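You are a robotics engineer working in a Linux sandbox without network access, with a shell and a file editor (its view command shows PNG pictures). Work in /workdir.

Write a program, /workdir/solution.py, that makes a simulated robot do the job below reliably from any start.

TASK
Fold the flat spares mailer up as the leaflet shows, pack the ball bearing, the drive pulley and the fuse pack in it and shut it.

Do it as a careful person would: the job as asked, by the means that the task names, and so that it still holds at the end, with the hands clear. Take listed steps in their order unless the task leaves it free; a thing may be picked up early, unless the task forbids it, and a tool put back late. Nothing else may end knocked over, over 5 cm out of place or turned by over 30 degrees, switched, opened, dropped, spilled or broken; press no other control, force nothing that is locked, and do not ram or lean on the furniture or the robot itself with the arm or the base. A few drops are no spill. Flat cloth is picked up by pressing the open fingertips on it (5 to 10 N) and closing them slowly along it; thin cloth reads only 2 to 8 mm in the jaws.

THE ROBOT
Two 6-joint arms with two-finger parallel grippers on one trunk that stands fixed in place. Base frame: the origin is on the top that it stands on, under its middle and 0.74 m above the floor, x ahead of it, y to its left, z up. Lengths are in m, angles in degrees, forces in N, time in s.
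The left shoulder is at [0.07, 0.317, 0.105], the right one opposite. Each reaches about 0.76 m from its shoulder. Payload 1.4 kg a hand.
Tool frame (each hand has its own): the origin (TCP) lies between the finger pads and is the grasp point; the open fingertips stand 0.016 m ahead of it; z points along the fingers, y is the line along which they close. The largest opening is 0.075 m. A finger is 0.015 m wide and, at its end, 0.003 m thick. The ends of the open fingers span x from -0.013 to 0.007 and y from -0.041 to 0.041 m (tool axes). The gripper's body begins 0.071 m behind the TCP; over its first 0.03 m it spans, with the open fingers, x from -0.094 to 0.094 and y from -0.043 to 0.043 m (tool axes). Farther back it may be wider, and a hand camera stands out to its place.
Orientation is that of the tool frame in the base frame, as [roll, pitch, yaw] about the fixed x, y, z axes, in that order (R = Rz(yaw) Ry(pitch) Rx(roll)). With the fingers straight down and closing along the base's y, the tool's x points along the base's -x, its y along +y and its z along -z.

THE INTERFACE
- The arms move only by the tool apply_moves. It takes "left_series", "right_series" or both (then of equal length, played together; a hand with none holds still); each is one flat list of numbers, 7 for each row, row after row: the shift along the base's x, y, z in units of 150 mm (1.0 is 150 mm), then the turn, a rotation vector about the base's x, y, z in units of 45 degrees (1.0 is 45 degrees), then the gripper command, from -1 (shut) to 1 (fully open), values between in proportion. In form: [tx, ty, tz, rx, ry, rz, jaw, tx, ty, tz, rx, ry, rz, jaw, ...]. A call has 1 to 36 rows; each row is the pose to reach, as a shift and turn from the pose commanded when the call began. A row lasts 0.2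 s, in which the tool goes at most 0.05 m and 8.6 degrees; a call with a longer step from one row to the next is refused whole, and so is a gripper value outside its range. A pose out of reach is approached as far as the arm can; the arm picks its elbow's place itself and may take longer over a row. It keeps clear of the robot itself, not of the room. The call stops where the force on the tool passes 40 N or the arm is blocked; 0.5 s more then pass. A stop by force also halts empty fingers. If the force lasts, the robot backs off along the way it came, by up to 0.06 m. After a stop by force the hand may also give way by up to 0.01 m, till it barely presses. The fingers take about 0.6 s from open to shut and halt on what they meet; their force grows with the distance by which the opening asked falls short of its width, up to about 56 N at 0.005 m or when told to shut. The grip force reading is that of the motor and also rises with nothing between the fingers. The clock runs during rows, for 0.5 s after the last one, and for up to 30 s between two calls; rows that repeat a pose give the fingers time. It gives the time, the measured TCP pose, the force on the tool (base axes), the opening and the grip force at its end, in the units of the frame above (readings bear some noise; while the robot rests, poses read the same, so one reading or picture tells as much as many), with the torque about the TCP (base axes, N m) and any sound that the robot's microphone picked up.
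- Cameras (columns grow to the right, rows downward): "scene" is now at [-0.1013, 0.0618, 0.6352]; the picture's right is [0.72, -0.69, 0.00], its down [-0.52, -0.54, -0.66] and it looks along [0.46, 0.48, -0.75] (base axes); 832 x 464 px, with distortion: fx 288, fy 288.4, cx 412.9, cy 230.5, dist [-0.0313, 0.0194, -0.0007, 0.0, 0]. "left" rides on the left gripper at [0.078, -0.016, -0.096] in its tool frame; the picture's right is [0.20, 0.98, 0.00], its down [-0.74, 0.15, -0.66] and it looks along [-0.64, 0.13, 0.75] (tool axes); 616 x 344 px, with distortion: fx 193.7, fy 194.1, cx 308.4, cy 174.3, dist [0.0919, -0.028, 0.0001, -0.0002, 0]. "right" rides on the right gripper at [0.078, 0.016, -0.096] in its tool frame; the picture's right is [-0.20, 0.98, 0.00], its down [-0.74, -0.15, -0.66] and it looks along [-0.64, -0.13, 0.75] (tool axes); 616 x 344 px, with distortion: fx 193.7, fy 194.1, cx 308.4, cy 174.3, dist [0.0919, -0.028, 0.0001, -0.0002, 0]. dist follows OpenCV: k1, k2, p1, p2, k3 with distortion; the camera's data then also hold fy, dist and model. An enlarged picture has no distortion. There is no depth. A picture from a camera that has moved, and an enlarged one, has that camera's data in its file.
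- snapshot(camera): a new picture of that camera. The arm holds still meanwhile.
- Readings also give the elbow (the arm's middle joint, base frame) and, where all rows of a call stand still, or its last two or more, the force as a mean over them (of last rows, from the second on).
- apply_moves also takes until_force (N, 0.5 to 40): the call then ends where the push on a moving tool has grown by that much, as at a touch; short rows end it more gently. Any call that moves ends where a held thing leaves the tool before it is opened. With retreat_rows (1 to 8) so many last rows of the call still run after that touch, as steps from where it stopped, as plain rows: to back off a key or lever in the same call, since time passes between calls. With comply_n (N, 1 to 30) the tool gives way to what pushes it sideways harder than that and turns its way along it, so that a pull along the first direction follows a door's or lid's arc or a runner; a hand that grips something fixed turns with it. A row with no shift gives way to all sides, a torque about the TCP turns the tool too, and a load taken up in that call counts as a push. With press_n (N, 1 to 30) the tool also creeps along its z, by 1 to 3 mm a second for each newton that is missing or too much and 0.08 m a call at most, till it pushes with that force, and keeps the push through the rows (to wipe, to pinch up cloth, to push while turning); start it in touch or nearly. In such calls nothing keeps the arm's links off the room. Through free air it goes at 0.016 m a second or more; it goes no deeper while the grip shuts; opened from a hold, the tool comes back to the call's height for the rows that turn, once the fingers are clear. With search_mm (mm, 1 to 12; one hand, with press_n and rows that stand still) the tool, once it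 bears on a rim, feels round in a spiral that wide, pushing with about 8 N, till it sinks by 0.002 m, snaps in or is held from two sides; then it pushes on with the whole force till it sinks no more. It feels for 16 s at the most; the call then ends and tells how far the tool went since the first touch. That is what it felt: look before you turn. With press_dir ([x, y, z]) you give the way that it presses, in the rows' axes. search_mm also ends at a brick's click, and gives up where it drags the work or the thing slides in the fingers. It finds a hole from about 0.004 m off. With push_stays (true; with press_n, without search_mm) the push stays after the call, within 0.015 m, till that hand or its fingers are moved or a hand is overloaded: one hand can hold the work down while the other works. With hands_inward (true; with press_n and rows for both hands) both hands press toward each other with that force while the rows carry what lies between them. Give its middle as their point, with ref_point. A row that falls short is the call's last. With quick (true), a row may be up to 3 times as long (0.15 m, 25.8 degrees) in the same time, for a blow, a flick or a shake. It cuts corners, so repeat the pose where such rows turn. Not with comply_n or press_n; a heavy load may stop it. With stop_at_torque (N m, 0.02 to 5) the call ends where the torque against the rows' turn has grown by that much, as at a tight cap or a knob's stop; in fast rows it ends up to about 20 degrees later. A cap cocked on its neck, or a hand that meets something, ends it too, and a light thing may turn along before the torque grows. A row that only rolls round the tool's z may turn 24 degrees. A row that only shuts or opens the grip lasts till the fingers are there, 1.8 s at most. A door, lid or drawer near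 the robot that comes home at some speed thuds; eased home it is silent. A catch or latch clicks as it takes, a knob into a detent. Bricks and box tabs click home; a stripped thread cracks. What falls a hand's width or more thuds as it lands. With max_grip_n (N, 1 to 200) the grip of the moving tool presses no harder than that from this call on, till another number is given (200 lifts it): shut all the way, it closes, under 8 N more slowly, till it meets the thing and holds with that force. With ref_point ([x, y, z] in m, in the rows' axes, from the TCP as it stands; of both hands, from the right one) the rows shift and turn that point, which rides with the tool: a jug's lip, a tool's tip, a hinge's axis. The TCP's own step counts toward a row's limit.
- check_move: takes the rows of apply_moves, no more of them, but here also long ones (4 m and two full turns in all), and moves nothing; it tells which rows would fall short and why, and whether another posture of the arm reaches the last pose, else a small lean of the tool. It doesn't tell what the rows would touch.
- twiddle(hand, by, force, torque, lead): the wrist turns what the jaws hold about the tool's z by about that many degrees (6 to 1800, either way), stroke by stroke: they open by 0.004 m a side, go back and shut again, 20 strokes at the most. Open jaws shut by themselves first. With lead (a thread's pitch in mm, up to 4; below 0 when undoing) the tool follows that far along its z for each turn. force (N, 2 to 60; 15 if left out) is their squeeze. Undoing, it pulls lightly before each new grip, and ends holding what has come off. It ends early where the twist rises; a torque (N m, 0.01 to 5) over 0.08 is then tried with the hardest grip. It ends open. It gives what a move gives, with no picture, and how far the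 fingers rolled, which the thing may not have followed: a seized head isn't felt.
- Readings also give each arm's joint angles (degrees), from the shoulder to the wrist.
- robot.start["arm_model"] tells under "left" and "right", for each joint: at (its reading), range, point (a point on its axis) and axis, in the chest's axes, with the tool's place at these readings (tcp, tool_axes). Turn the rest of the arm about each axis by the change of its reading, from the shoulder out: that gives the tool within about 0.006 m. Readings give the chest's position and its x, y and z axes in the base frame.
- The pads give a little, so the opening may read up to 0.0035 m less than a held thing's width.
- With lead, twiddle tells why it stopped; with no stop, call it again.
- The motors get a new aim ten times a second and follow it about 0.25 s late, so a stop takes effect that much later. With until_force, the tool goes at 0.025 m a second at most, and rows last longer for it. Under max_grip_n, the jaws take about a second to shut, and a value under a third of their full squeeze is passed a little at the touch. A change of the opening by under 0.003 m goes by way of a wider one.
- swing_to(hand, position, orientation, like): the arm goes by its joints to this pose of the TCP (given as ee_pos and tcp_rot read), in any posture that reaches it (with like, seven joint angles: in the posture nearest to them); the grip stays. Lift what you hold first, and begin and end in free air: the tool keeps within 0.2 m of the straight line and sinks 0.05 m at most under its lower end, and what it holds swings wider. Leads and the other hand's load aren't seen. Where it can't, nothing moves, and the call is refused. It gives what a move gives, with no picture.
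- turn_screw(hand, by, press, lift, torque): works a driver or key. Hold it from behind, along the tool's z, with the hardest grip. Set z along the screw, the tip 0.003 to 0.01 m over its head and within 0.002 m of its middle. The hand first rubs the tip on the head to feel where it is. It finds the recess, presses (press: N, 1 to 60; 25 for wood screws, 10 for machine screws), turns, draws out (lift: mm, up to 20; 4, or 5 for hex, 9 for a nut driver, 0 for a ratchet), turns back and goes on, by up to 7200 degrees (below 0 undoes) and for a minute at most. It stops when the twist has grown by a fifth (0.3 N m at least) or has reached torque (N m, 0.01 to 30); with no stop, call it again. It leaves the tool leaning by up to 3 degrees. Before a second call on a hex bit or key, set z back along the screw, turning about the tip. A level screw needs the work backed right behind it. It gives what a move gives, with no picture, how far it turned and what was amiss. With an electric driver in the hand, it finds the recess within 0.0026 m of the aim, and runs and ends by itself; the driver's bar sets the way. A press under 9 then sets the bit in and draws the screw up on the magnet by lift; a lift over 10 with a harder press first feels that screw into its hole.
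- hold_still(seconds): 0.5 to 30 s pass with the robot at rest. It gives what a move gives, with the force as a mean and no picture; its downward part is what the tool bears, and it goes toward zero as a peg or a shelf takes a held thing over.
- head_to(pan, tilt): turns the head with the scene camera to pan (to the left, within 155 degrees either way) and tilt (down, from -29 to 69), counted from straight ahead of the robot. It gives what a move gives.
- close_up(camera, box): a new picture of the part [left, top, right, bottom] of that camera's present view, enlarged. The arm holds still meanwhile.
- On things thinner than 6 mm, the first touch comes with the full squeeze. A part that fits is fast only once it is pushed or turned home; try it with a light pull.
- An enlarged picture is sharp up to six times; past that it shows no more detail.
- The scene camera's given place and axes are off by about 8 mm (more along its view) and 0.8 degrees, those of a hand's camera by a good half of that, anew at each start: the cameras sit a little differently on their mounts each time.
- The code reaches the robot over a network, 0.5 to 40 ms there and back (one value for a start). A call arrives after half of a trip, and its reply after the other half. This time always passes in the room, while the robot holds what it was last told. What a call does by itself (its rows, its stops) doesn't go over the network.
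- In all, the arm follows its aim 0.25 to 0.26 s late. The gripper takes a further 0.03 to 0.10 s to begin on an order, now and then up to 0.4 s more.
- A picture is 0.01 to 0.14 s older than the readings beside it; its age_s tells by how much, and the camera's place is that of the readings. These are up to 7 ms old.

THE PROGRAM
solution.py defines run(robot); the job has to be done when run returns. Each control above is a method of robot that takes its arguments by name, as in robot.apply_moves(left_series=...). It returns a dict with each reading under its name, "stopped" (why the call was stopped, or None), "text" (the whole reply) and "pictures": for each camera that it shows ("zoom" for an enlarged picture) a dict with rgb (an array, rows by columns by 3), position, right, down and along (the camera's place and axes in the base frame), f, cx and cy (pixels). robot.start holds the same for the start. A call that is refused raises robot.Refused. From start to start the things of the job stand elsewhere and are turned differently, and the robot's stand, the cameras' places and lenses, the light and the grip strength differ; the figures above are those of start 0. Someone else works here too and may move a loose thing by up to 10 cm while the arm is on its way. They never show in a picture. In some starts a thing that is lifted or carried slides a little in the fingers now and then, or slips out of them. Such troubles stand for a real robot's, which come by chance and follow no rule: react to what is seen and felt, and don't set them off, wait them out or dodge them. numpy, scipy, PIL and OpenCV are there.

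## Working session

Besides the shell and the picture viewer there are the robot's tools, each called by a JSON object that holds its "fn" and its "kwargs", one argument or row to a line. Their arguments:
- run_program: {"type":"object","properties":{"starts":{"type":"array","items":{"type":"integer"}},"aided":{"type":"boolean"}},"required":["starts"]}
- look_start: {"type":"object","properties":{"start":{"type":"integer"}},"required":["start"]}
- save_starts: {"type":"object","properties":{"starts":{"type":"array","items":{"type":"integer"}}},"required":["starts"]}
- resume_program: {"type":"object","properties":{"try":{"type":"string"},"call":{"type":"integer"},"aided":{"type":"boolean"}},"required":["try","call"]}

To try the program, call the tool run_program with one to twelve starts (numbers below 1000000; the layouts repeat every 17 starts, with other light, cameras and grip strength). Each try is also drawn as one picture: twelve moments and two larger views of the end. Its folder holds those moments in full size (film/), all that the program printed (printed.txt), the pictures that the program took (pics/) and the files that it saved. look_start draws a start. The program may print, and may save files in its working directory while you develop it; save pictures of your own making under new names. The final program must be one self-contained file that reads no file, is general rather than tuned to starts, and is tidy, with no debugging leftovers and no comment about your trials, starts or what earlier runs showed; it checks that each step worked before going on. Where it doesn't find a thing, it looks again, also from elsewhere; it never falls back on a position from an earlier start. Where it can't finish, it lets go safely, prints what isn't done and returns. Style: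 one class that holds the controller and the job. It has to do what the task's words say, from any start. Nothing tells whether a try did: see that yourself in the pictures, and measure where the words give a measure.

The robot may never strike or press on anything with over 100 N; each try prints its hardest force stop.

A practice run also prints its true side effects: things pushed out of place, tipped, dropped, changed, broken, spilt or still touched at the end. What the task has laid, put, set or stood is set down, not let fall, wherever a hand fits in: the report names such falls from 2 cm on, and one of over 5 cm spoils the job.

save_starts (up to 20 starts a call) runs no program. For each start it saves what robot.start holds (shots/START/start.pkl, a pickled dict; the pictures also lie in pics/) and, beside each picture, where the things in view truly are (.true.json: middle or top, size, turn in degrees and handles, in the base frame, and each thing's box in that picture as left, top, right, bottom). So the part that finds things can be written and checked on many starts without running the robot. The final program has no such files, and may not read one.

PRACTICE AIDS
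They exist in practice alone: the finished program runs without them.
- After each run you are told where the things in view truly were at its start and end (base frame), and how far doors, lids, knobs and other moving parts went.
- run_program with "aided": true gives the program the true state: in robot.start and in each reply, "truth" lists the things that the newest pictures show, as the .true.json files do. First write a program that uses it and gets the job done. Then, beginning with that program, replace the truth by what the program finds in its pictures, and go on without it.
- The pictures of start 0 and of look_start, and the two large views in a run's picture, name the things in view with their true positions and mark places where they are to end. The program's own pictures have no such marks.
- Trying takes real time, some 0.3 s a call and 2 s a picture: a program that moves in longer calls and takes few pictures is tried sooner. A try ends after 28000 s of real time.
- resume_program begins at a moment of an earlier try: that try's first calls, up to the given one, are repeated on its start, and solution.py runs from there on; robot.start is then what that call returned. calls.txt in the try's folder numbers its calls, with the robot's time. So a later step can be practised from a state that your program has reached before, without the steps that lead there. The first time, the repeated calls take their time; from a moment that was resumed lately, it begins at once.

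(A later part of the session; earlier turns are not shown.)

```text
truly, at the end (base frame, m): flat spares mailer middle [0.218, 0.033, 0.002], turned -82.0 degrees; ball bearing middle [0.193, 0.072, 0.012], turned 148.0 degrees; flat spares mailer inside top [0.219, 0.034, 0.003], turned -82.0 degrees; drive pulley middle [0.204, -0.005, 0.012], turned -110.0 degrees; fuse pack middle [0.25, 0.041, 0.012], turned 98.0 degrees; flat spares mailer left side middle [0.205, 0.124, 0.026], turned to 89.8 degrees (shut 90.0, open 0.0); flat spares mailer left lid wing middle [0.211, 0.12, 0.028], turned to 89.4 degrees (shut 90.0, open 0.0); leaflet middle [0.462, -0.244, 0.133], turned -90.0 degrees; flat spares mailer left back ear middle [0.274, 0.107, 0.026], turned to 89.5 degrees (shut 90.0, open 0.0); flat spares mailer right side middle [0.23, -0.057, 0.026], turned to 89.8 degrees (shut 90.0, open 0.0); flat spares mailer right lid wing middle [0.235, -0.052, 0.028], turned to 89.8 degrees (shut 90.0, open 0.0); flat spares mailer back wall middle [0.287, 0.043, 0.026], turned to 87.5 degrees (shut 90.0, open 0.0); flat spares mailer lid middle [0.225, 0.034, 0.046], turned to 95.3 degrees (shut 90.0, open 0.0); flat spares mailer right back ear middle [0.292, -0.021, 0.026], turned to 89.4 degrees (shut 90.0, open 0.0); flat spares mailer wall top middle [0.152, 0.024, 0.05], turned to 84.6 degrees (shut 90.0, open 0.0); flat spares mailer lid flap middle [0.161, 0.025, 0.023], turned to 84.3 degrees (shut 90.0, open 0.0)
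truly, parts that move: flat spares mailer lid flap turns from 90 (shut) to 0 (open) degrees: 0 at the start, -2.8 to 125.5 on the way, 84.3 at the end; flat spares mailer left lid wing turns from 90 (shut) to 0 (open) degrees: 0 at the start, 0 to 151 on the way, 89.4 at the end; flat spares mailer lid turns from 90 (shut) to 0 (open) degrees: -0 at the start, -1.5 to 95.4 on the way, 95.3 at the end; flat spares mailer left back ear turns from 90 (shut) to 0 (open) degrees: 0 at the start, -39.5 to 157.4 on the way, 89.5 at the end; flat spares mailer right lid wing turns from 90 (shut) to 0 (open) degrees: 0 at the start, 0 to 151.5 on the way, 89.8 at the end; flat spares mailer back wall turns from 90 (shut) to 0 (open) degrees: -0 at the start, -0.9 to 87.6 on the way, 87.5 at the end; flat spares mailer right side turns from 90 (shut) to 0 (open) degrees: 0 at the start, 0 to 158.8 on the way, 89.8 at the end; flat spares mailer right back ear turns from 90 (shut) to 0 (open) degrees: 0 at the start, -72.1 to 156.1 on the way, 89.4 at the end
A step was cut short: the ball bearing has moved
A step was cut short: a hand fell short of its path
The mailer is folded, packed and shut.

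start 57: the program ran to its end; ended at 1470 s after 729 calls; force stops 0; side effects: none; picture: runs/089_start57/film.png
truly, at the start (base frame, m): flat spares mailer middle [0.229, -0.296, 0.002], turned 169.0 degrees; ball bearing middle [0.02, -0.149, 0.009], turned 140.0 degrees; flat spares mailer inside top [0.228, -0.298, 0.003], turned 169.0 degrees; drive pulley middle [0.343, -0.527, 0.009], turned 26.0 degrees; fuse pack middle [0.253, -0.021, 0.009], turned -166.0 degrees; flat spares mailer left side middle [0.342, -0.318, 0.002], turned to 0.0 degrees (shut 90.0, open 0.0); flat spares mailer left front ear middle [0.36, -0.225, 0.002], turned to -0.0 degrees (shut 90.0, open 0.0); flat spares mailer left back ear middle [0.324, -0.409, 0.002], turned to 0.0 degrees (shut 90.0, open 0.0); flat spares mailer front wall middle [0.247, -0.204, 0.002], turned to -0.0 degrees (shut 90.0, open 0.0); flat spares mailer wall top middle [0.252, -0.178, 0.002], turned to -0.0 degrees (shut 90.0, open 0.0); flat spares mailer inner wall middle [0.257, -0.151, 0.002], turned to 0.0 degrees (shut 90.0, open 0.0); flat spares mailer back wall middle [0.211, -0.388, 0.002], turned to -0.0 degrees (shut 90.0, open 0.0); flat spares mailer left lid wing middle [0.297, -0.497, 0.002], turned to 0.0 degrees (shut 90.0, open 0.0); flat spares mailer lid middle [0.194, -0.474, 0.002], turned to -0.0 degrees (shut 90.0, open 0.0); flat spares mailer right side middle [0.115, -0.274, 0.002], turned to 0.0 degrees (shut 90.0, open 0.0); flat spares mailer right front ear middle [0.134, -0.181, 0.002], turned to -0.0 degrees (shut 90.0, open 0.0)
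truly, at the end (base frame, m): flat spares mailer middle [0.286, 0.011, 0.002], turned -91.0 degrees; flat spares mailer inside top [0.288, 0.011, 0.003], turned -91.0 degrees; flat spares mailer left side middle [0.287, 0.103, 0.026], turned to 89.8 degrees (shut 90.0, open 0.0); flat spares mailer left lid wing middle [0.292, 0.098, 0.028], turned to 89.8 degrees (shut 90.0, open 0.0); flat spares mailer right side middle [0.285, -0.081, 0.026], turned to 89.8 degrees (shut 90.0, open 0.0); flat spares mailer right lid wing middle [0.29, -0.076, 0.028], turned to 90.0 degrees (shut 90.0, open 0.0); flat spares mailer left front ear middle [0.221, 0.074, 0.026], turned to 89.6 degrees (shut 90.0, open 0.0); flat spares mailer left back ear middle [0.353, 0.075, 0.026], turned to 89.4 degrees (shut 90.0, open 0.0); flat spares mailer right front ear middle [0.219, -0.05, 0.026], turned to 89.6 degrees (shut 90.0, open 0.0); flat spares mailer right back ear middle [0.351, -0.055, 0.026], turned to 89.4 degrees (shut 90.0, open 0.0); flat spares mailer lid middle [0.293, 0.011, 0.046], turned to 95.4 degrees (shut 90.0, open 0.0); flat spares mailer wall top middle [0.22, 0.012, 0.05], turned to 82.7 degrees (shut 90.0, open 0.0); flat spares mailer inner wall middle [0.224, 0.012, 0.027], turned to 96.4 degrees (shut 90.0, open 0.0); flat spares mailer lid flap middle [0.228, 0.012, 0.023], turned to 84.3 degrees (shut 90.0, open 0.0); flat spares mailer front wall middle [0.217, 0.012, 0.026], turned to 89.4 degrees (shut 90.0, open 0.0); flat spares mailer back wall middle [0.356, 0.01, 0.026], turned to 87.6 degrees (shut 90.0, open 0.0)
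truly, parts that move: flat spares mailer left side turns from 90 (shut) to 0 (open) degrees: 0 at the start, 0 to 146.2 on the way, 89.8 at the end; flat spares mailer left front ear turns from 90 (shut) to 0 (open) degrees: -0 at the start, -27.9 to 159.8 on the way, 89.6 at the end; flat spares mailer left back ear turns from 90 (shut) to 0 (open) degrees: 0 at the start, -27.9 to 154.6 on the way, 89.4 at the end; flat spares mailer front wall turns from 90 (shut) to 0 (open) degrees: -0 at the start, -0.4 to 90.7 on the way, 89.4 at the end; flat spares mailer wall top turns from 90 (shut) to 0 (open) degrees: -0 at the start, -4.6 to 84.8 on the way, 82.7 at the end; flat spares mailer inner wall turns from 90 (shut) to 0 (open) degrees: 0 at the start, -0.3 to 136.5 on the way, 96.4 at the end; flat spares mailer back wall turns from 90 (shut) to 0 (open) degrees: -0 at the start, -0.9 to 87.6 on the way, 87.6 at the end; flat spares mailer left lid wing turns from 90 (shut) to 0 (open) degrees: 0 at the start, -0.3 to 152.1 on the way, 89.8 at the end
A step was cut short: a hand fell short of its path
A step was cut short: the finger slipped off the right side
A step was cut short: the finger slipped off the right side
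A step was cut short: the finger slipped off the right side
A step was cut short: the inner wall has jammed between the fingers
again 433 latch
A step was cut short: a hand fell short of its path
A step was cut short: a hand fell short of its path
The mailer is folded, packed and shut.

start 51: the program ran to its end; ended at 1134 s after 491 calls; force stops 0; side effects: none; picture: runs/089_start51/film.png
truly, at the start (base frame, m): flat spares mailer middle [0.2, 0.208, 0.002], turned 95.0 degrees; ball bearing middle [0.303, 0.433, 0.009], turned 164.0 degrees; flat spares mailer inside top [0.198, 0.208, 0.003], turned 95.0 degrees; drive pulley middle [0.269, 0.004, 0.009], turned 158.0 degrees; fuse pack middle [0.357, 0.532, 0.009], turned -174.0 degrees; leaflet middle [-0.041, 0.591, 0.133], turned 78.0 degrees; flat spares mailer right side middle [0.19, 0.323, 0.002], turned to 0.0 degrees (shut 90.0, open 0.0); flat spares mailer right back ear middle [0.098, 0.315, 0.002], turned to 0.0 degrees (shut 90.0, open 0.0); flat spares mailer right front ear middle [0.284, 0.331, 0.002], turned to -0.0 degrees (shut 90.0, open 0.0); flat spares mailer right lid wing middle [0.007, 0.297, 0.002], turned to 0.0 degrees (shut 90.0, open 0.0); flat spares mailer back wall middle [0.107, 0.2, 0.002], turned to -0.0 degrees (shut 90.0, open 0.0); flat spares mailer front wall middle [0.293, 0.216, 0.002], turned to -0.0 degrees (shut 90.0, open 0.0); flat spares mailer wall top middle [0.32, 0.218, 0.002], turned to -0.0 degrees (shut 90.0, open 0.0); flat spares mailer inner wall middle [0.347, 0.221, 0.002], turned to -0.0 degrees (shut 90.0, open 0.0); flat spares mailer lid middle [0.019, 0.192, 0.002], turned to -0.0 degrees (shut 90.0, open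 0.0); flat spares mailer left front ear middle [0.304, 0.101, 0.002], turned to -0.0 degrees (shut 90.0, open 0.0)
truly, at the end (base frame, m): flat spares mailer middle [0.285, 0.015, 0.002], turned -96.0 degrees; ball bearing middle [0.27, 0.056, 0.012], turned 138.0 degrees; flat spares mailer inside top [0.286, 0.015, 0.003], turned -96.0 degrees; drive pulley middle [0.267, -0.021, 0.012], turned 71.0 degrees; fuse pack middle [0.315, 0.013, 0.012], turned 84.0 degrees; flat spares mailer left side middle [0.294, 0.107, 0.026], turned to 89.7 degrees (shut 90.0, open 0.0); flat spares mailer left lid wing middle [0.298, 0.101, 0.029], turned to 90.4 degrees (shut 90.0, open 0.0); flat spares mailer left front ear middle [0.225, 0.084, 0.026], turned to 89.6 degrees (shut 90.0, open 0.0); flat spares mailer right side middle [0.275, -0.076, 0.026], turned to 89.6 degrees (shut 90.0, open 0.0); flat spares mailer right lid wing middle [0.281, -0.072, 0.029], turned to 90.0 degrees (shut 90.0, open 0.0); flat spares mailer left back ear middle [0.357, 0.073, 0.026], turned to 89.4 degrees (shut 90.0, open 0.0); flat spares mailer right back ear middle [0.344, -0.056, 0.026], turned to 89.4 degrees (shut 90.0, open 0.0); flat spares mailer right front ear middle [0.213, -0.04, 0.026], turned to 89.6 degrees (shut 90.0, open 0.0); flat spares mailer wall top middle [0.219, 0.022, 0.05], turned to 82.7 degrees (shut 90.0, open 0.0); flat spares mailer inner wall middle [0.223, 0.022, 0.027], turned to 96.4 degrees (shut 90.0, open 0.0); flat spares mailer lid flap middle [0.227, 0.021, 0.026], turned to 85.4 degrees (shut 90.0, open 0.0)
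truly, parts that move: flat spares mailer right side turns from 90 (shut) to 0 (open) degrees: 0 at the start, 0 to 158.6 on the way, 89.6 at the end; flat spares mailer right back ear turns from 90 (shut) to 0 (open) degrees: 0 at the start, -71.3 to 156.7 on the way, 89.4 at the end; flat spares mailer right front ear turns from 90 (shut) to 0 (open) degrees: -0 at the start, -71.3 to 156.8 on the way, 89.6 at the end; flat spares mailer right lid wing turns from 90 (shut) to 0 (open) degrees: 0 at the start, 0 to 152 on the way, 90 at the end; flat spares mailer back wall turns from 90 (shut) to 0 (open) degrees: -0 at the start, -0.9 to 87.5 on the way, 87.5 at the end; flat spares mailer front wall turns from 90 (shut) to 0 (open) degrees: -0 at the start, -0 to 90.7 on the way, 89.4 at the end; flat spares mailer wall top turns from 90 (shut) to 0 (open) degrees: -0 at the start, -0.1 to 84.3 on the way, 82.7 at the end; flat spares mailer inner wall turns from 90 (shut) to 0 (open) degrees: -0 at the start, -0 to 137.1 on the way, 96.4 at the end
The mailer is folded, packed and shut.

start 52: the program ran to its end; ended at 1218 s after 594 calls; force stops 0; side effects: none; picture: runs/089_start52/film.png
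truly, at the start (base frame, m): flat spares mailer middle [0.145, -0.132, 0.002], turned 98.0 degrees; ball bearing middle [0.367, 0.086, 0.009], turned -63.0 degrees; flat spares mailer inside top [0.143, -0.132, 0.003], turned 98.0 degrees; drive pulley middle [0.378, -0.23, 0.009], turned -45.0 degrees; fuse pack middle [0.344, 0.182, 0.009], turned -97.0 degrees; flat spares mailer left front ear middle [0.255, -0.233, 0.002], turned to -0.0 degrees (shut 90.0, open 0.0); flat spares mailer inner wall middle [0.291, -0.111, 0.002], turned to -0.0 degrees (shut 90.0, open 0.0); flat spares mailer wall top middle [0.264, -0.115, 0.002], turned to -0.0 degrees (shut 90.0, open 0.0); flat spares mailer front wall middle [0.237, -0.119, 0.002], turned to -0.0 degrees (shut 90.0, open 0.0); flat spares mailer left side middle [0.161, -0.246, 0.002], turned to 0.0 degrees (shut 90.0, open 0.0); flat spares mailer left back ear middle [0.069, -0.259, 0.002], turned to 0.0 degrees (shut 90.0, open 0.0); flat spares mailer right front ear middle [0.223, -0.004, 0.002], turned to -0.0 degrees (shut 90.0, open 0.0); flat spares mailer back wall middle [0.052, -0.145, 0.002], turned to -0.0 degrees (shut 90.0, open 0.0); flat spares mailer right side middle [0.129, -0.017, 0.002], turned to 0.0 degrees (shut 90.0, open 0.0); flat spares mailer left lid wing middle [-0.023, -0.261, 0.002], turned to 0.0 degrees (shut 90.0, open 0.0)
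truly, at the end (base frame, m): flat spares mailer middle [0.294, 0.018, 0.002], turned -88.0 degrees; ball bearing middle [0.276, 0.056, 0.012], turned -101.0 degrees; flat spares mailer inside top [0.296, 0.018, 0.003], turned -88.0 degrees; drive pulley middle [0.28, -0.023, 0.012], turned 36.0 degrees; fuse pack middle [0.326, 0.021, 0.012], turned -88.0 degrees; flat spares mailer left side middle [0.29, 0.109, 0.026], turned to 89.7 degrees (shut 90.0, open 0.0); flat spares mailer left lid wing middle [0.295, 0.105, 0.029], turned to 89.9 degrees (shut 90.0, open 0.0); flat spares mailer left front ear middle [0.225, 0.077, 0.026], turned to 89.6 degrees (shut 90.0, open 0.0); flat spares mailer right side middle [0.297, -0.074, 0.026], turned to 90.2 degrees (shut 90.0, open 0.0); flat spares mailer right lid wing middle [0.302, -0.069, 0.029], turned to 90.4 degrees (shut 90.0, open 0.0); flat spares mailer left back ear middle [0.357, 0.085, 0.026], turned to 89.4 degrees (shut 90.0, open 0.0); flat spares mailer right front ear middle [0.23, -0.047, 0.025], turned to 89.6 degrees (shut 90.0, open 0.0); flat spares mailer right back ear middle [0.362, -0.044, 0.025], turned to 89.4 degrees (shut 90.0, open 0.0); flat spares mailer lid middle [0.301, 0.018, 0.047], turned to 94.5 degrees (shut 90.0, open 0.0); flat spares mailer wall top middle [0.228, 0.015, 0.05], turned to 83.6 degrees (shut 90.0, open 0.0); flat spares mailer lid flap middle [0.236, 0.015, 0.025], turned to 85.2 degrees (shut 90.0, open 0.0)
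truly, parts that move: flat spares mailer left front ear turns from 90 (shut) to 0 (open) degrees: -0 at the start, -30.2 to 158.8 on the way, 89.6 at the end; flat spares mailer inner wall turns from 90 (shut) to 0 (open) degrees: -0 at the start, -0 to 138.4 on the way, 95.5 at the end; flat spares mailer wall top turns from 90 (shut) to 0 (open) degrees: -0 at the start, -0.1 to 85.4 on the way, 83.6 at the end; flat spares mailer front wall turns from 90 (shut) to 0 (open) degrees: -0 at the start, -0 to 90.7 on the way, 89.4 at the end; flat spares mailer left side turns from 90 (shut) to 0 (open) degrees: 0 at the start, 0 to 147.2 on the way, 89.7 at the end; flat spares mailer left back ear turns from 90 (shut) to 0 (open) degrees: 0 at the start, -30.1 to 155.9 on the way, 89.4 at the end; flat spares mailer right front ear turns from 90 (shut) to 0 (open) degrees: -0 at the start, -68.7 to 156.7 on the way, 89.6 at the end; flat spares mailer back wall turns from 90 (shut) to 0 (open) degrees: -0 at the start, -1.8 to 87.5 on the way, 87.5 at the end
A step was cut short: the finger slipped off the left side
The mailer is folded, packed and shut.

start 53: the program ran to its end; ended at 1178 s after 524 calls; force stops 0; side effects: none; picture: runs/089_start53/film.png
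truly, at the start (base frame, m): flat spares mailer middle [0.254, 0.2, 0.002], turned 94.0 degrees; ball bearing middle [0.405, 0.453, 0.009], turned 162.0 degrees; flat spares mailer inside top [0.252, 0.199, 0.003], turned 94.0 degrees; drive pulley middle [0.432, -0.058, 0.009], turned 132.0 degrees; fuse pack middle [0.292, 0.459, 0.009], turned -107.0 degrees; leaflet middle [0.094, 0.65, 0.133], turned 77.0 degrees; flat spares mailer right side middle [0.245, 0.315, 0.002], turned to 0.0 degrees (shut 90.0, open 0.0); flat spares mailer right back ear middle [0.153, 0.308, 0.002], turned to 0.0 degrees (shut 90.0, open 0.0); flat spares mailer right front ear middle [0.34, 0.322, 0.002], turned to -0.0 degrees (shut 90.0, open 0.0); flat spares mailer right lid wing middle [0.062, 0.291, 0.002], turned to 0.0 degrees (shut 90.0, open 0.0); flat spares mailer left front ear middle [0.357, 0.091, 0.002], turned to -0.0 degrees (shut 90.0, open 0.0); flat spares mailer left side middle [0.262, 0.084, 0.002], turned to 0.0 degrees (shut 90.0, open 0.0); flat spares mailer back wall middle [0.161, 0.193, 0.002], turned to -0.0 degrees (shut 90.0, open 0.0)
truly, at the end (base frame, m): flat spares mailer middle [0.289, 0.025, 0.002], turned -95.0 degrees; ball bearing middle [0.275, 0.065, 0.012], turned -125.0 degrees; flat spares mailer inside top [0.291, 0.025, 0.003], turned -95.0 degrees; drive pulley middle [0.271, -0.011, 0.012], turned -152.0 degrees; fuse pack middle [0.323, 0.027, 0.012], turned 87.0 degrees; flat spares mailer left side middle [0.297, 0.117, 0.026], turned to 89.8 degrees (shut 90.0, open 0.0); flat spares mailer left lid wing middle [0.301, 0.112, 0.028], turned to 88.8 degrees (shut 90.0, open 0.0); flat spares mailer left front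 ear middle [0.229, 0.093, 0.026], turned to 89.6 degrees (shut 90.0, open 0.0); flat spares mailer right side middle [0.282, -0.066, 0.026], turned to 89.8 degrees (shut 90.0, open 0.0); flat spares mailer right lid wing middle [0.288, -0.062, 0.028], turned to 89.7 degrees (shut 90.0, open 0.0); flat spares mailer left back ear middle [0.36, 0.085, 0.026], turned to 89.4 degrees (shut 90.0, open 0.0); flat spares mailer wall top middle [0.223, 0.031, 0.05], turned to 82.8 degrees (shut 90.0, open 0.0); flat spares mailer right front ear middle [0.219, -0.032, 0.026], turned to 89.6 degrees (shut 90.0, open 0.0); flat spares mailer right back ear middle [0.35, -0.044, 0.026], turned to 89.4 degrees (shut 90.0, open 0.0); flat spares mailer inner wall middle [0.227, 0.03, 0.027], turned to 96.3 degrees (shut 90.0, open 0.0); flat spares mailer lid middle [0.296, 0.025, 0.046], turned to 95.3 degrees (shut 90.0, open 0.0)
truly, parts that move: flat spares mailer right side turns from 90 (shut) to 0 (open) degrees: 0 at the start, 0 to 158.1 on the way, 89.8 at the end; flat spares mailer right back ear turns from 90 (shut) to 0 (open) degrees: 0 at the start, -69.7 to 156.7 on the way, 89.4 at the end; flat spares mailer right front ear turns from 90 (shut) to 0 (open) degrees: -0 at the start, -69.8 to 157.3 on the way, 89.6 at the end; flat spares mailer right lid wing turns from 90 (shut) to 0 (open) degrees: 0 at the start, 0 to 151.6 on the way, 89.7 at the end; flat spares mailer left front ear turns from 90 (shut) to 0 (open) degrees: -0 at the start, -33.1 to 157.5 on the way, 89.6 at the end; flat spares mailer left side turns from 90 (shut) to 0 (open) degrees: 0 at the start, -0.1 to 147.9 on the way, 89.8 at the end; flat spares mailer back wall turns from 90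 (shut) to 0 (open) degrees: -0 at the start, -0.9 to 87.6 on the way, 87.6 at the end; flat spares mailer left back ear turns from 90 (shut) to 0 (open) degrees: 0 at the start, -33.1 to 155.9 on the way, 89.4 at the end
A step was cut short: the ball bearing has moved
The mailer is folded, packed and shut.

start 54: the program ran to its end; ended at 1148 s after 542 calls; force stops 0; side effects: none; picture: runs/089_start54/film.png
truly, at the start (base frame, m): flat spares mailer middle [0.251, -0.016, 0.002], turned 106.0 degrees; ball bearing middle [0.285, 0.24, 0.009], turned 78.0 degrees; flat spares mailer inside top [0.25, -0.017, 0.003], turned 106.0 degrees; drive pulley middle [0.282, -0.204, 0.009], turned -61.0 degrees; fuse pack middle [0.197, 0.356, 0.009], turned -122.0 degrees; flat spares mailer right front ear middle [0.31, 0.121, 0.002], turned to -0.0 degrees (shut 90.0, open 0.0); flat spares mailer left front ear middle [0.375, -0.101, 0.002], turned to -0.0 degrees (shut 90.0, open 0.0); flat spares mailer left side middle [0.283, -0.127, 0.002], turned to 0.0 degrees (shut 90.0, open 0.0); flat spares mailer left back ear middle [0.194, -0.153, 0.002], turned to 0.0 degrees (shut 90.0, open 0.0); flat spares mailer right side middle [0.219, 0.095, 0.002], turned to 0.0 degrees (shut 90.0, open 0.0); flat spares mailer inner wall middle [0.393, 0.025, 0.002], turned to -0.0 degrees (shut 90.0, open 0.0); flat spares mailer wall top middle [0.367, 0.017, 0.002], turned to -0.0 degrees (shut 90.0, open 0.0); flat spares mailer front wall middle [0.341, 0.01, 0.002], turned to -0.0 degrees (shut 90.0, open 0.0); flat spares mailer left lid wing middle [0.104, -0.168, 0.002], turned to 0.0 degrees (shut 90.0, open 0.0); flat spares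 mailer back wall middle [0.162, -0.042, 0.002], turned to -0.0 degrees (shut 90.0, open 0.0); flat spares mailer right back ear middle [0.13, 0.069, 0.002], turned to 0.0 degrees (shut 90.0, open 0.0)
truly, at the end (base frame, m): flat spares mailer middle [0.289, 0.023, 0.002], turned -96.0 degrees; ball bearing middle [0.276, 0.065, 0.012], turned 93.0 degrees; flat spares mailer inside top [0.291, 0.023, 0.003], turned -96.0 degrees; drive pulley middle [0.273, -0.015, 0.012], turned -84.0 degrees; fuse pack middle [0.322, 0.017, 0.012], turned 84.0 degrees; flat spares mailer left side middle [0.299, 0.114, 0.026], turned to 89.7 degrees (shut 90.0, open 0.0); flat spares mailer left lid wing middle [0.304, 0.11, 0.029], turned to 88.9 degrees (shut 90.0, open 0.0); flat spares mailer left front ear middle [0.231, 0.092, 0.026], turned to 89.6 degrees (shut 90.0, open 0.0); flat spares mailer left back ear middle [0.362, 0.08, 0.026], turned to 89.4 degrees (shut 90.0, open 0.0); flat spares mailer wall top middle [0.224, 0.03, 0.05], turned to 80.8 degrees (shut 90.0, open 0.0); flat spares mailer right side middle [0.279, -0.068, 0.026], turned to 89.7 degrees (shut 90.0, open 0.0); flat spares mailer right lid wing middle [0.285, -0.064, 0.029], turned to 89.5 degrees (shut 90.0, open 0.0); flat spares mailer inner wall middle [0.228, 0.03, 0.027], turned to 98.2 degrees (shut 90.0, open 0.0); flat spares mailer front wall middle [0.22, 0.031, 0.026], turned to 89.5 degrees (shut 90.0, open 0.0); flat spares mailer lid flap middle [0.232, 0.03, 0.024], turned to 84.7 degrees (shut 90.0, open 0.0); flat spares mailer lid middle [0.296, 0.023, 0.047], turned to 95.0 degrees (shut 90.0, open 0.0)
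truly, parts that move: flat spares mailer right front ear turns from 90 (shut) to 0 (open) degrees: -0 at the start, -51 to 158.4 on the way, 89.6 at the end; flat spares mailer left front ear turns from 90 (shut) to 0 (open) degrees: -0 at the start, -33.6 to 158.4 on the way, 89.6 at the end; flat spares mailer left side turns from 90 (shut) to 0 (open) degrees: 0 at the start, 0 to 148 on the way, 89.7 at the end; flat spares mailer left back ear turns from 90 (shut) to 0 (open) degrees: 0 at the start, -33.6 to 156 on the way, 89.4 at the end; flat spares mailer right side turns from 90 (shut) to 0 (open) degrees: 0 at the start, 0 to 152.6 on the way, 89.7 at the end; flat spares mailer inner wall turns from 90 (shut) to 0 (open) degrees: -0 at the start, -0 to 138.1 on the way, 98.2 at the end; flat spares mailer wall top turns from 90 (shut) to 0 (open) degrees: -0 at the start, -0.1 to 82.6 on the way, 80.8 at the end; flat spares mailer front wall turns from 90 (shut) to 0 (open) degrees: -0 at the start, -0.7 to 90.6 on the way, 89.5 at the end
The mailer is folded, packed and shut.

start 58: the program ran to its end; ended at 1249 s after 564 calls; force stops 0; side effects: none; picture: runs/089_start58/film.png
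truly, at the start (base frame, m): flat spares mailer middle [0.305, 0.336, 0.002], turned 90.0 degrees; ball bearing middle [0.342, 0.722, 0.009], turned 133.0 degrees; flat spares mailer inside top [0.303, 0.336, 0.003], turned 90.0 degrees; drive pulley middle [0.376, 0.011, 0.009], turned -78.0 degrees; fuse pack middle [0.233, 0.538, 0.009], turned 0.0 degrees; flat spares mailer front wall middle [0.398, 0.335, 0.002], turned to -0.0 degrees (shut 90.0, open 0.0); flat spares mailer wall top middle [0.425, 0.335, 0.002], turned to -0.0 degrees (shut 90.0, open 0.0); flat spares mailer inner wall middle [0.452, 0.335, 0.002], turned to -0.0 degrees (shut 90.0, open 0.0); flat spares mailer left front ear middle [0.399, 0.219, 0.002], turned to -0.0 degrees (shut 90.0, open 0.0); flat spares mailer left side middle [0.304, 0.22, 0.002], turned to 0.0 degrees (shut 90.0, open 0.0); flat spares mailer right front ear middle [0.4, 0.45, 0.002], turned to -0.0 degrees (shut 90.0, open 0.0); flat spares mailer right side middle [0.306, 0.451, 0.002], turned to 0.0 degrees (shut 90.0, open 0.0); flat spares mailer back wall middle [0.211, 0.336, 0.002], turned to -0.0 degrees (shut 90.0, open 0.0); flat spares mailer left back ear middle [0.211, 0.221, 0.002], turned to 0.0 degrees (shut 90.0, open 0.0); flat spares mailer right back ear middle [0.213, 0.452, 0.002], turned to 0.0 degrees (shut 90.0, open 0.0); flat spares mailer lid middle [0.123, 0.337, 0.002], turned to -0.0 degrees (shut 90.0, open 0.0)
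truly, at the end (base frame, m): flat spares mailer middle [0.288, 0.013, 0.002], turned -94.0 degrees; ball bearing middle [0.272, 0.055, 0.012], turned 46.0 degrees; flat spares mailer inside top [0.29, 0.013, 0.003], turned -94.0 degrees; drive pulley middle [0.27, -0.021, 0.012], turned 76.0 degrees; fuse pack middle [0.321, 0.013, 0.012], turned -95.0 degrees; flat spares mailer left side middle [0.295, 0.105, 0.026], turned to 89.8 degrees (shut 90.0, open 0.0); flat spares mailer left lid wing middle [0.3, 0.1, 0.028], turned to 89.4 degrees (shut 90.0, open 0.0); flat spares mailer right side middle [0.282, -0.078, 0.026], turned to 89.8 degrees (shut 90.0, open 0.0); flat spares mailer left front ear middle [0.227, 0.08, 0.026], turned to 89.6 degrees (shut 90.0, open 0.0); flat spares mailer right lid wing middle [0.287, -0.074, 0.028], turned to 89.8 degrees (shut 90.0, open 0.0); flat spares mailer left back ear middle [0.359, 0.073, 0.026], turned to 89.4 degrees (shut 90.0, open 0.0); flat spares mailer right front ear middle [0.218, -0.044, 0.026], turned to 89.6 degrees (shut 90.0, open 0.0); flat spares mailer right back ear middle [0.35, -0.056, 0.026], turned to 89.4 degrees (shut 90.0, open 0.0); flat spares mailer wall top middle [0.223, 0.018, 0.05], turned to 82.9 degrees (shut 90.0, open 0.0); flat spares mailer inner wall middle [0.226, 0.018, 0.027], turned to 96.2 degrees (shut 90.0, open 0.0); flat spares mailer front wall middle [0.219, 0.018, 0.026], turned to 89.4 degrees (shut 90.0, open 0.0)
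truly, parts that move: flat spares mailer front wall turns from 90 (shut) to 0 (open) degrees: -0 at the start, -0 to 90.7 on the way, 89.4 at the end; flat spares mailer wall top turns from 90 (shut) to 0 (open) degrees: -0 at the start, -0.3 to 84.8 on the way, 82.9 at the end; flat spares mailer inner wall turns from 90 (shut) to 0 (open) degrees: -0 at the start, -0 to 138 on the way, 96.2 at the end; flat spares mailer left front ear turns from 90 (shut) to 0 (open) degrees: -0 at the start, -31.9 to 157.9 on the way, 89.6 at the end; flat spares mailer left side turns from 90 (shut) to 0 (open) degrees: 0 at the start, 0 to 147.6 on the way, 89.8 at the end; flat spares mailer right front ear turns from 90 (shut) to 0 (open) degrees: -0 at the start, -44.6 to 159.5 on the way, 89.6 at the end; flat spares mailer right side turns from 90 (shut) to 0 (open) degrees: 0 at the start, 0 to 150.8 on the way, 89.8 at the end; flat spares mailer back wall turns from 90 (shut) to 0 (open) degrees: -0 at the start, -0.9 to 87.6 on the way, 87.6 at the end
A step was cut short: stopped in row 4 (left hand): the held thing left the tool; the commanded pose is now the measured one
again 316 ['front', 'inner']
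The mailer is folded, packed and shut.

start 62: the program ran to its end; ended at 1217 s after 607 calls; force stops 0; side effects: none; picture: runs/089_start62/film.png
truly, at the start (base frame, m): flat spares mailer middle [0.339, 0.046, 0.002], turned 49.0 degrees; ball bearing middle [0.626, 0.148, 0.009], turned -39.0 degrees; flat spares mailer inside top [0.337, 0.047, 0.003], turned 49.0 degrees; drive pulley middle [0.221, -0.181, 0.009], turned -166.0 degrees; fuse pack middle [0.43, 0.354, 0.009], turned -70.0 degrees; flat spares mailer right back ear middle [0.343, 0.194, 0.002], turned to 0.0 degrees (shut 90.0, open 0.0); flat spares mailer right lid wing middle [0.267, 0.246, 0.002], turned to 0.0 degrees (shut 90.0, open 0.0); flat spares mailer right side middle [0.414, 0.134, 0.002], turned to 0.0 degrees (shut 90.0, open 0.0); flat spares mailer left front ear middle [0.336, -0.103, 0.002], turned to -0.0 degrees (shut 90.0, open 0.0); flat spares mailer back wall middle [0.268, 0.107, 0.002], turned to -0.0 degrees (shut 90.0, open 0.0); flat spares mailer lid middle [0.201, 0.164, 0.002], turned to -0.0 degrees (shut 90.0, open 0.0); flat spares mailer right front ear middle [0.486, 0.072, 0.002], turned to -0.0 degrees (shut 90.0, open 0.0); flat spares mailer inner wall middle [0.451, -0.05, 0.002], turned to -0.0 degrees (shut 90.0, open 0.0); flat spares mailer wall top middle [0.43, -0.032, 0.002], turned to -0.0 degrees (shut 90.0, open 0.0); flat spares mailer lid flap middle [0.137, 0.218, 0.002], turned to 0.0 degrees (shut 90.0, open 0.0); flat spares mailer front wall middle [0.409, -0.015, 0.002], turned to -0.0 degrees (shut 90.0, open 0.0)
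truly, at the end (base frame, m): flat spares mailer middle [0.288, 0.017, 0.002], turned -86.0 degrees; ball bearing middle [0.27, 0.059, 0.012], turned 24.0 degrees; flat spares mailer inside top [0.29, 0.018, 0.003], turned -86.0 degrees; drive pulley middle [0.279, -0.019, 0.012], turned 157.0 degrees; fuse pack middle [0.321, 0.025, 0.012], turned 95.0 degrees; flat spares mailer left side middle [0.281, 0.109, 0.026], turned to 89.8 degrees (shut 90.0, open 0.0); flat spares mailer left lid wing middle [0.286, 0.105, 0.028], turned to 89.2 degrees (shut 90.0, open 0.0); flat spares mailer right side middle [0.295, -0.074, 0.026], turned to 90.1 degrees (shut 90.0, open 0.0); flat spares mailer right lid wing middle [0.299, -0.069, 0.028], turned to 90.4 degrees (shut 90.0, open 0.0); flat spares mailer left back ear middle [0.349, 0.087, 0.026], turned to 89.4 degrees (shut 90.0, open 0.0); flat spares mailer right front ear middle [0.227, -0.05, 0.026], turned to 89.6 degrees (shut 90.0, open 0.0); flat spares mailer lid middle [0.295, 0.018, 0.046], turned to 95.4 degrees (shut 90.0, open 0.0); flat spares mailer right back ear middle [0.359, -0.042, 0.025], turned to 89.4 degrees (shut 90.0, open 0.0); flat spares mailer wall top middle [0.222, 0.013, 0.05], turned to 84.0 degrees (shut 90.0, open 0.0); flat spares mailer inner wall middle [0.226, 0.013, 0.027], turned to 95.1 degrees (shut 90.0, open 0.0); flat spares mailer lid flap middle [0.23, 0.013, 0.023], turned to 84.3 degrees (shut 90.0, open 0.0)
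truly, parts that move: flat spares mailer right back ear turns from 90 (shut) to 0 (open) degrees: 0 at the start, -73.1 to 156 on the way, 89.4 at the end; flat spares mailer right lid wing turns from 90 (shut) to 0 (open) degrees: 0 at the start, 0 to 152.9 on the way, 90.4 at the end; flat spares mailer right side turns from 90 (shut) to 0 (open) degrees: 0 at the start, -0.1 to 159.1 on the way, 90.1 at the end; flat spares mailer left front ear turns from 90 (shut) to 0 (open) degrees: -0 at the start, -25.8 to 159.2 on the way, 89.6 at the end; flat spares mailer back wall turns from 90 (shut) to 0 (open) degrees: -0 at the start, -0.9 to 87.6 on the way, 87.6 at the end; flat spares mailer lid turns from 90 (shut) to 0 (open) degrees: -0 at the start, -1.5 to 95.4 on the way, 95.4 at the end; flat spares mailer right front ear turns from 90 (shut) to 0 (open) degrees: -0 at the start, -73.2 to 158.5 on the way, 89.6 at the end; flat spares mailer inner wall turns from 90 (shut) to 0 (open) degrees: -0 at the start, -0 to 137.8 on the way, 95.1 at the end
A step was cut short: the finger slipped off the right side
A step was cut short: the finger slipped off the right side
The mailer is folded, packed and shut.

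start 66: the program ran to its end; ended at 1149 s after 494 calls; force stops 0; side effects: none; picture: runs/089_start66/film.png
truly, at the start (base frame, m): flat spares mailer middle [0.257, 0.215, 0.002], turned 20.0 degrees; ball bearing middle [0.406, 0.395, 0.009], turned 0.0 degrees; flat spares mailer inside top [0.256, 0.217, 0.003], turned 20.0 degrees; drive pulley middle [0.439, 0.276, 0.009], turned -13.0 degrees; fuse pack middle [0.351, 0.535, 0.009], turned -95.0 degrees; flat spares mailer right side middle [0.366, 0.254, 0.002], turned to 0.0 degrees (shut 90.0, open 0.0); flat spares mailer right back ear middle [0.334, 0.342, 0.002], turned to 0.0 degrees (shut 90.0, open 0.0); flat spares mailer right front ear middle [0.398, 0.165, 0.002], turned to -0.0 degrees (shut 90.0, open 0.0); flat spares mailer right lid wing middle [0.293, 0.424, 0.002], turned to 0.0 degrees (shut 90.0, open 0.0); flat spares mailer back wall middle [0.225, 0.303, 0.002], turned to -0.0 degrees (shut 90.0, open 0.0); flat spares mailer front wall middle [0.289, 0.127, 0.002], turned to -0.0 degrees (shut 90.0, open 0.0); flat spares mailer wall top middle [0.298, 0.102, 0.002], turned to -0.0 degrees (shut 90.0, open 0.0); flat spares mailer lid middle [0.195, 0.385, 0.002], turned to -0.0 degrees (shut 90.0, open 0.0); flat spares mailer inner wall middle [0.307, 0.076, 0.002], turned to 0.0 degrees (shut 90.0, open 0.0); flat spares mailer left side middle [0.148, 0.176, 0.002], turned to 0.0 degrees (shut 90.0, open 0.0); flat spares mailer left back ear middle [0.117, 0.263, 0.002], turned to 0.0 degrees (shut 90.0, open 0.0)
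truly, at the end (base frame, m): flat spares mailer middle [0.275, -0.003, 0.002], turned -91.0 degrees; ball bearing middle [0.252, 0.034, 0.012], turned -120.0 degrees; flat spares mailer inside top [0.276, -0.003, 0.003], turned -91.0 degrees; drive pulley middle [0.257, -0.042, 0.012], turned -113.0 degrees; fuse pack middle [0.305, -0.004, 0.012], turned 89.0 degrees; flat spares mailer left side middle [0.276, 0.089, 0.026], turned to 89.8 degrees (shut 90.0, open 0.0); flat spares mailer right side middle [0.274, -0.095, 0.026], turned to 89.8 degrees (shut 90.0, open 0.0); flat spares mailer left lid wing middle [0.281, 0.084, 0.028], turned to 88.9 degrees (shut 90.0, open 0.0); flat spares mailer right lid wing middle [0.279, -0.091, 0.028], turned to 88.0 degrees (shut 90.0, open 0.0); flat spares mailer right front ear middle [0.208, -0.065, 0.026], turned to 89.6 degrees (shut 90.0, open 0.0); flat spares mailer left front ear middle [0.209, 0.06, 0.026], turned to 89.6 degrees (shut 90.0, open 0.0); flat spares mailer left back ear middle [0.341, 0.061, 0.026], turned to 89.6 degrees (shut 90.0, open 0.0); flat spares mailer right back ear middle [0.34, -0.068, 0.026], turned to 89.5 degrees (shut 90.0, open 0.0); flat spares mailer lid middle [0.282, -0.003, 0.046], turned to 95.3 degrees (shut 90.0, open 0.0); flat spares mailer wall top middle [0.209, -0.002, 0.05], turned to 84.7 degrees (shut 90.0, open 0.0); flat spares mailer inner wall middle [0.212, -0.002, 0.027], turned to 94.5 degrees (shut 90.0, open 0.0)
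truly, parts that move: flat spares mailer right side turns from 90 (shut) to 0 (open) degrees: 0 at the start, 0 to 149.6 on the way, 89.8 at the end; flat spares mailer right back ear turns from 90 (shut) to 0 (open) degrees: 0 at the start, -40.1 to 156.1 on the way, 89.5 at the end; flat spares mailer right front ear turns from 90 (shut) to 0 (open) degrees: -0 at the start, -40.2 to 158 on the way, 89.6 at the end; flat spares mailer right lid wing turns from 90 (shut) to 0 (open) degrees: 0 at the start, 0 to 148.5 on the way, 88 at the end; flat spares mailer back wall turns from 90 (shut) to 0 (open) degrees: -0 at the start, -0.9 to 87.6 on the way, 87.6 at the end; flat spares mailer front wall turns from 90 (shut) to 0 (open) degrees: -0 at the start, -0 to 90.6 on the way, 89.4 at the end; flat spares mailer wall top turns from 90 (shut) to 0 (open) degrees: -0 at the start, -0.1 to 86.8 on the way, 84.7 at the end; flat spares mailer lid turns from 90 (shut) to 0 (open) degrees: -0 at the start, -1.4 to 95.4 on the way, 95.3 at the end
The mailer is folded, packed and shut.

start 67: the program ran to its end; ended at 1157 s after 511 calls; force stops 0; side effects: none; picture: runs/089_start67/film.png
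truly, at the start (base frame, m): flat spares mailer middle [0.208, 0.143, 0.002], turned 60.0 degrees; ball bearing middle [0.38, 0.452, 0.009], turned 107.0 degrees; flat spares mailer inside top [0.206, 0.144, 0.003], turned 60.0 degrees; drive pulley middle [0.392, 0.009, 0.009], turned -170.0 degrees; fuse pack middle [0.171, 0.511, 0.009], turned 73.0 degrees; flat spares mailer right front ear middle [0.348, 0.196, 0.002], turned to -0.0 degrees (shut 90.0, open 0.0); flat spares mailer right side middle [0.265, 0.243, 0.002], turned to 0.0 degrees (shut 90.0, open 0.0); flat spares mailer right back ear middle [0.185, 0.289, 0.002], turned to 0.0 degrees (shut 90.0, open 0.0); flat spares mailer front wall middle [0.289, 0.097, 0.002], turned to -0.0 degrees (shut 90.0, open 0.0); flat spares mailer wall top middle [0.313, 0.083, 0.002], turned to -0.0 degrees (shut 90.0, open 0.0); flat spares mailer inner wall middle [0.336, 0.07, 0.002], turned to -0.0 degrees (shut 90.0, open 0.0); flat spares mailer back wall middle [0.127, 0.189, 0.002], turned to -0.0 degrees (shut 90.0, open 0.0); flat spares mailer right lid wing middle [0.1, 0.326, 0.002], turned to 0.0 degrees (shut 90.0, open 0.0); flat spares mailer left front ear middle [0.233, -0.004, 0.002], turned to -0.0 degrees (shut 90.0, open 0.0); flat spares mailer left side middle [0.15, 0.043, 0.002], turned to 0.0 degrees (shut 90.0, open 0.0); flat spares mailer lid middle [0.051, 0.233, 0.002], turned to -0.0 degrees (shut 90.0, open 0.0)
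truly, at the end (base frame, m): flat spares mailer middle [0.287, 0.013, 0.002], turned -88.0 degrees; ball bearing middle [0.266, 0.051, 0.012], turned 90.0 degrees; flat spares mailer inside top [0.289, 0.013, 0.003], turned -88.0 degrees; drive pulley middle [0.274, -0.026, 0.012], turned 93.0 degrees; fuse pack middle [0.32, 0.016, 0.012], turned -88.0 degrees; flat spares mailer left side middle [0.284, 0.105, 0.026], turned to 89.8 degrees (shut 90.0, open 0.0); flat spares mailer left lid wing middle [0.289, 0.1, 0.028], turned to 90.0 degrees (shut 90.0, open 0.0); flat spares mailer right side middle [0.291, -0.078, 0.026], turned to 89.8 degrees (shut 90.0, open 0.0); flat spares mailer right lid wing middle [0.296, -0.073, 0.028], turned to 90.2 degrees (shut 90.0, open 0.0); flat spares mailer left front ear middle [0.219, 0.073, 0.026], turned to 89.6 degrees (shut 90.0, open 0.0); flat spares mailer left back ear middle [0.351, 0.08, 0.026], turned to 89.5 degrees (shut 90.0, open 0.0); flat spares mailer right front ear middle [0.224, -0.052, 0.026], turned to 89.6 degrees (shut 90.0, open 0.0); flat spares mailer right back ear middle [0.356, -0.049, 0.026], turned to 89.6 degrees (shut 90.0, open 0.0); flat spares mailer lid middle [0.294, 0.014, 0.046], turned to 95.3 degrees (shut 90.0, open 0.0); flat spares mailer wall top middle [0.221, 0.011, 0.05], turned to 83.9 degrees (shut 90.0, open 0.0); flat spares mailer inner wall middle [0.225, 0.011, 0.027], turned to 95.2 degrees (shut 90.0, open 0.0)
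truly, parts that move: flat spares mailer right front ear turns from 90 (shut) to 0 (open) degrees: -0 at the start, -31.1 to 157.8 on the way, 89.6 at the end; flat spares mailer right side turns from 90 (shut) to 0 (open) degrees: 0 at the start, 0 to 147.4 on the way, 89.8 at the end; flat spares mailer right back ear turns from 90 (shut) to 0 (open) degrees: 0 at the start, -31 to 156.5 on the way, 89.6 at the end; flat spares mailer front wall turns from 90 (shut) to 0 (open) degrees: -0 at the start, -0 to 90.7 on the way, 89.4 at the end; flat spares mailer wall top turns from 90 (shut) to 0 (open) degrees: -0 at the start, -0.1 to 85.9 on the way, 83.9 at the end; flat spares mailer inner wall turns from 90 (shut) to 0 (open) degrees: -0 at the start, -0 to 137 on the way, 95.2 at the end; flat spares mailer back wall turns from 90 (shut) to 0 (open) degrees: -0 at the start, -1 to 87.6 on the way, 87.6 at the end; flat spares mailer right lid wing turns from 90 (shut) to 0 (open) degrees: 0 at the start, 0 to 152.4 on the way, 90.2 at the end
A step was cut short: a hand fell short of its path
The mailer is folded, packed and shut.
```

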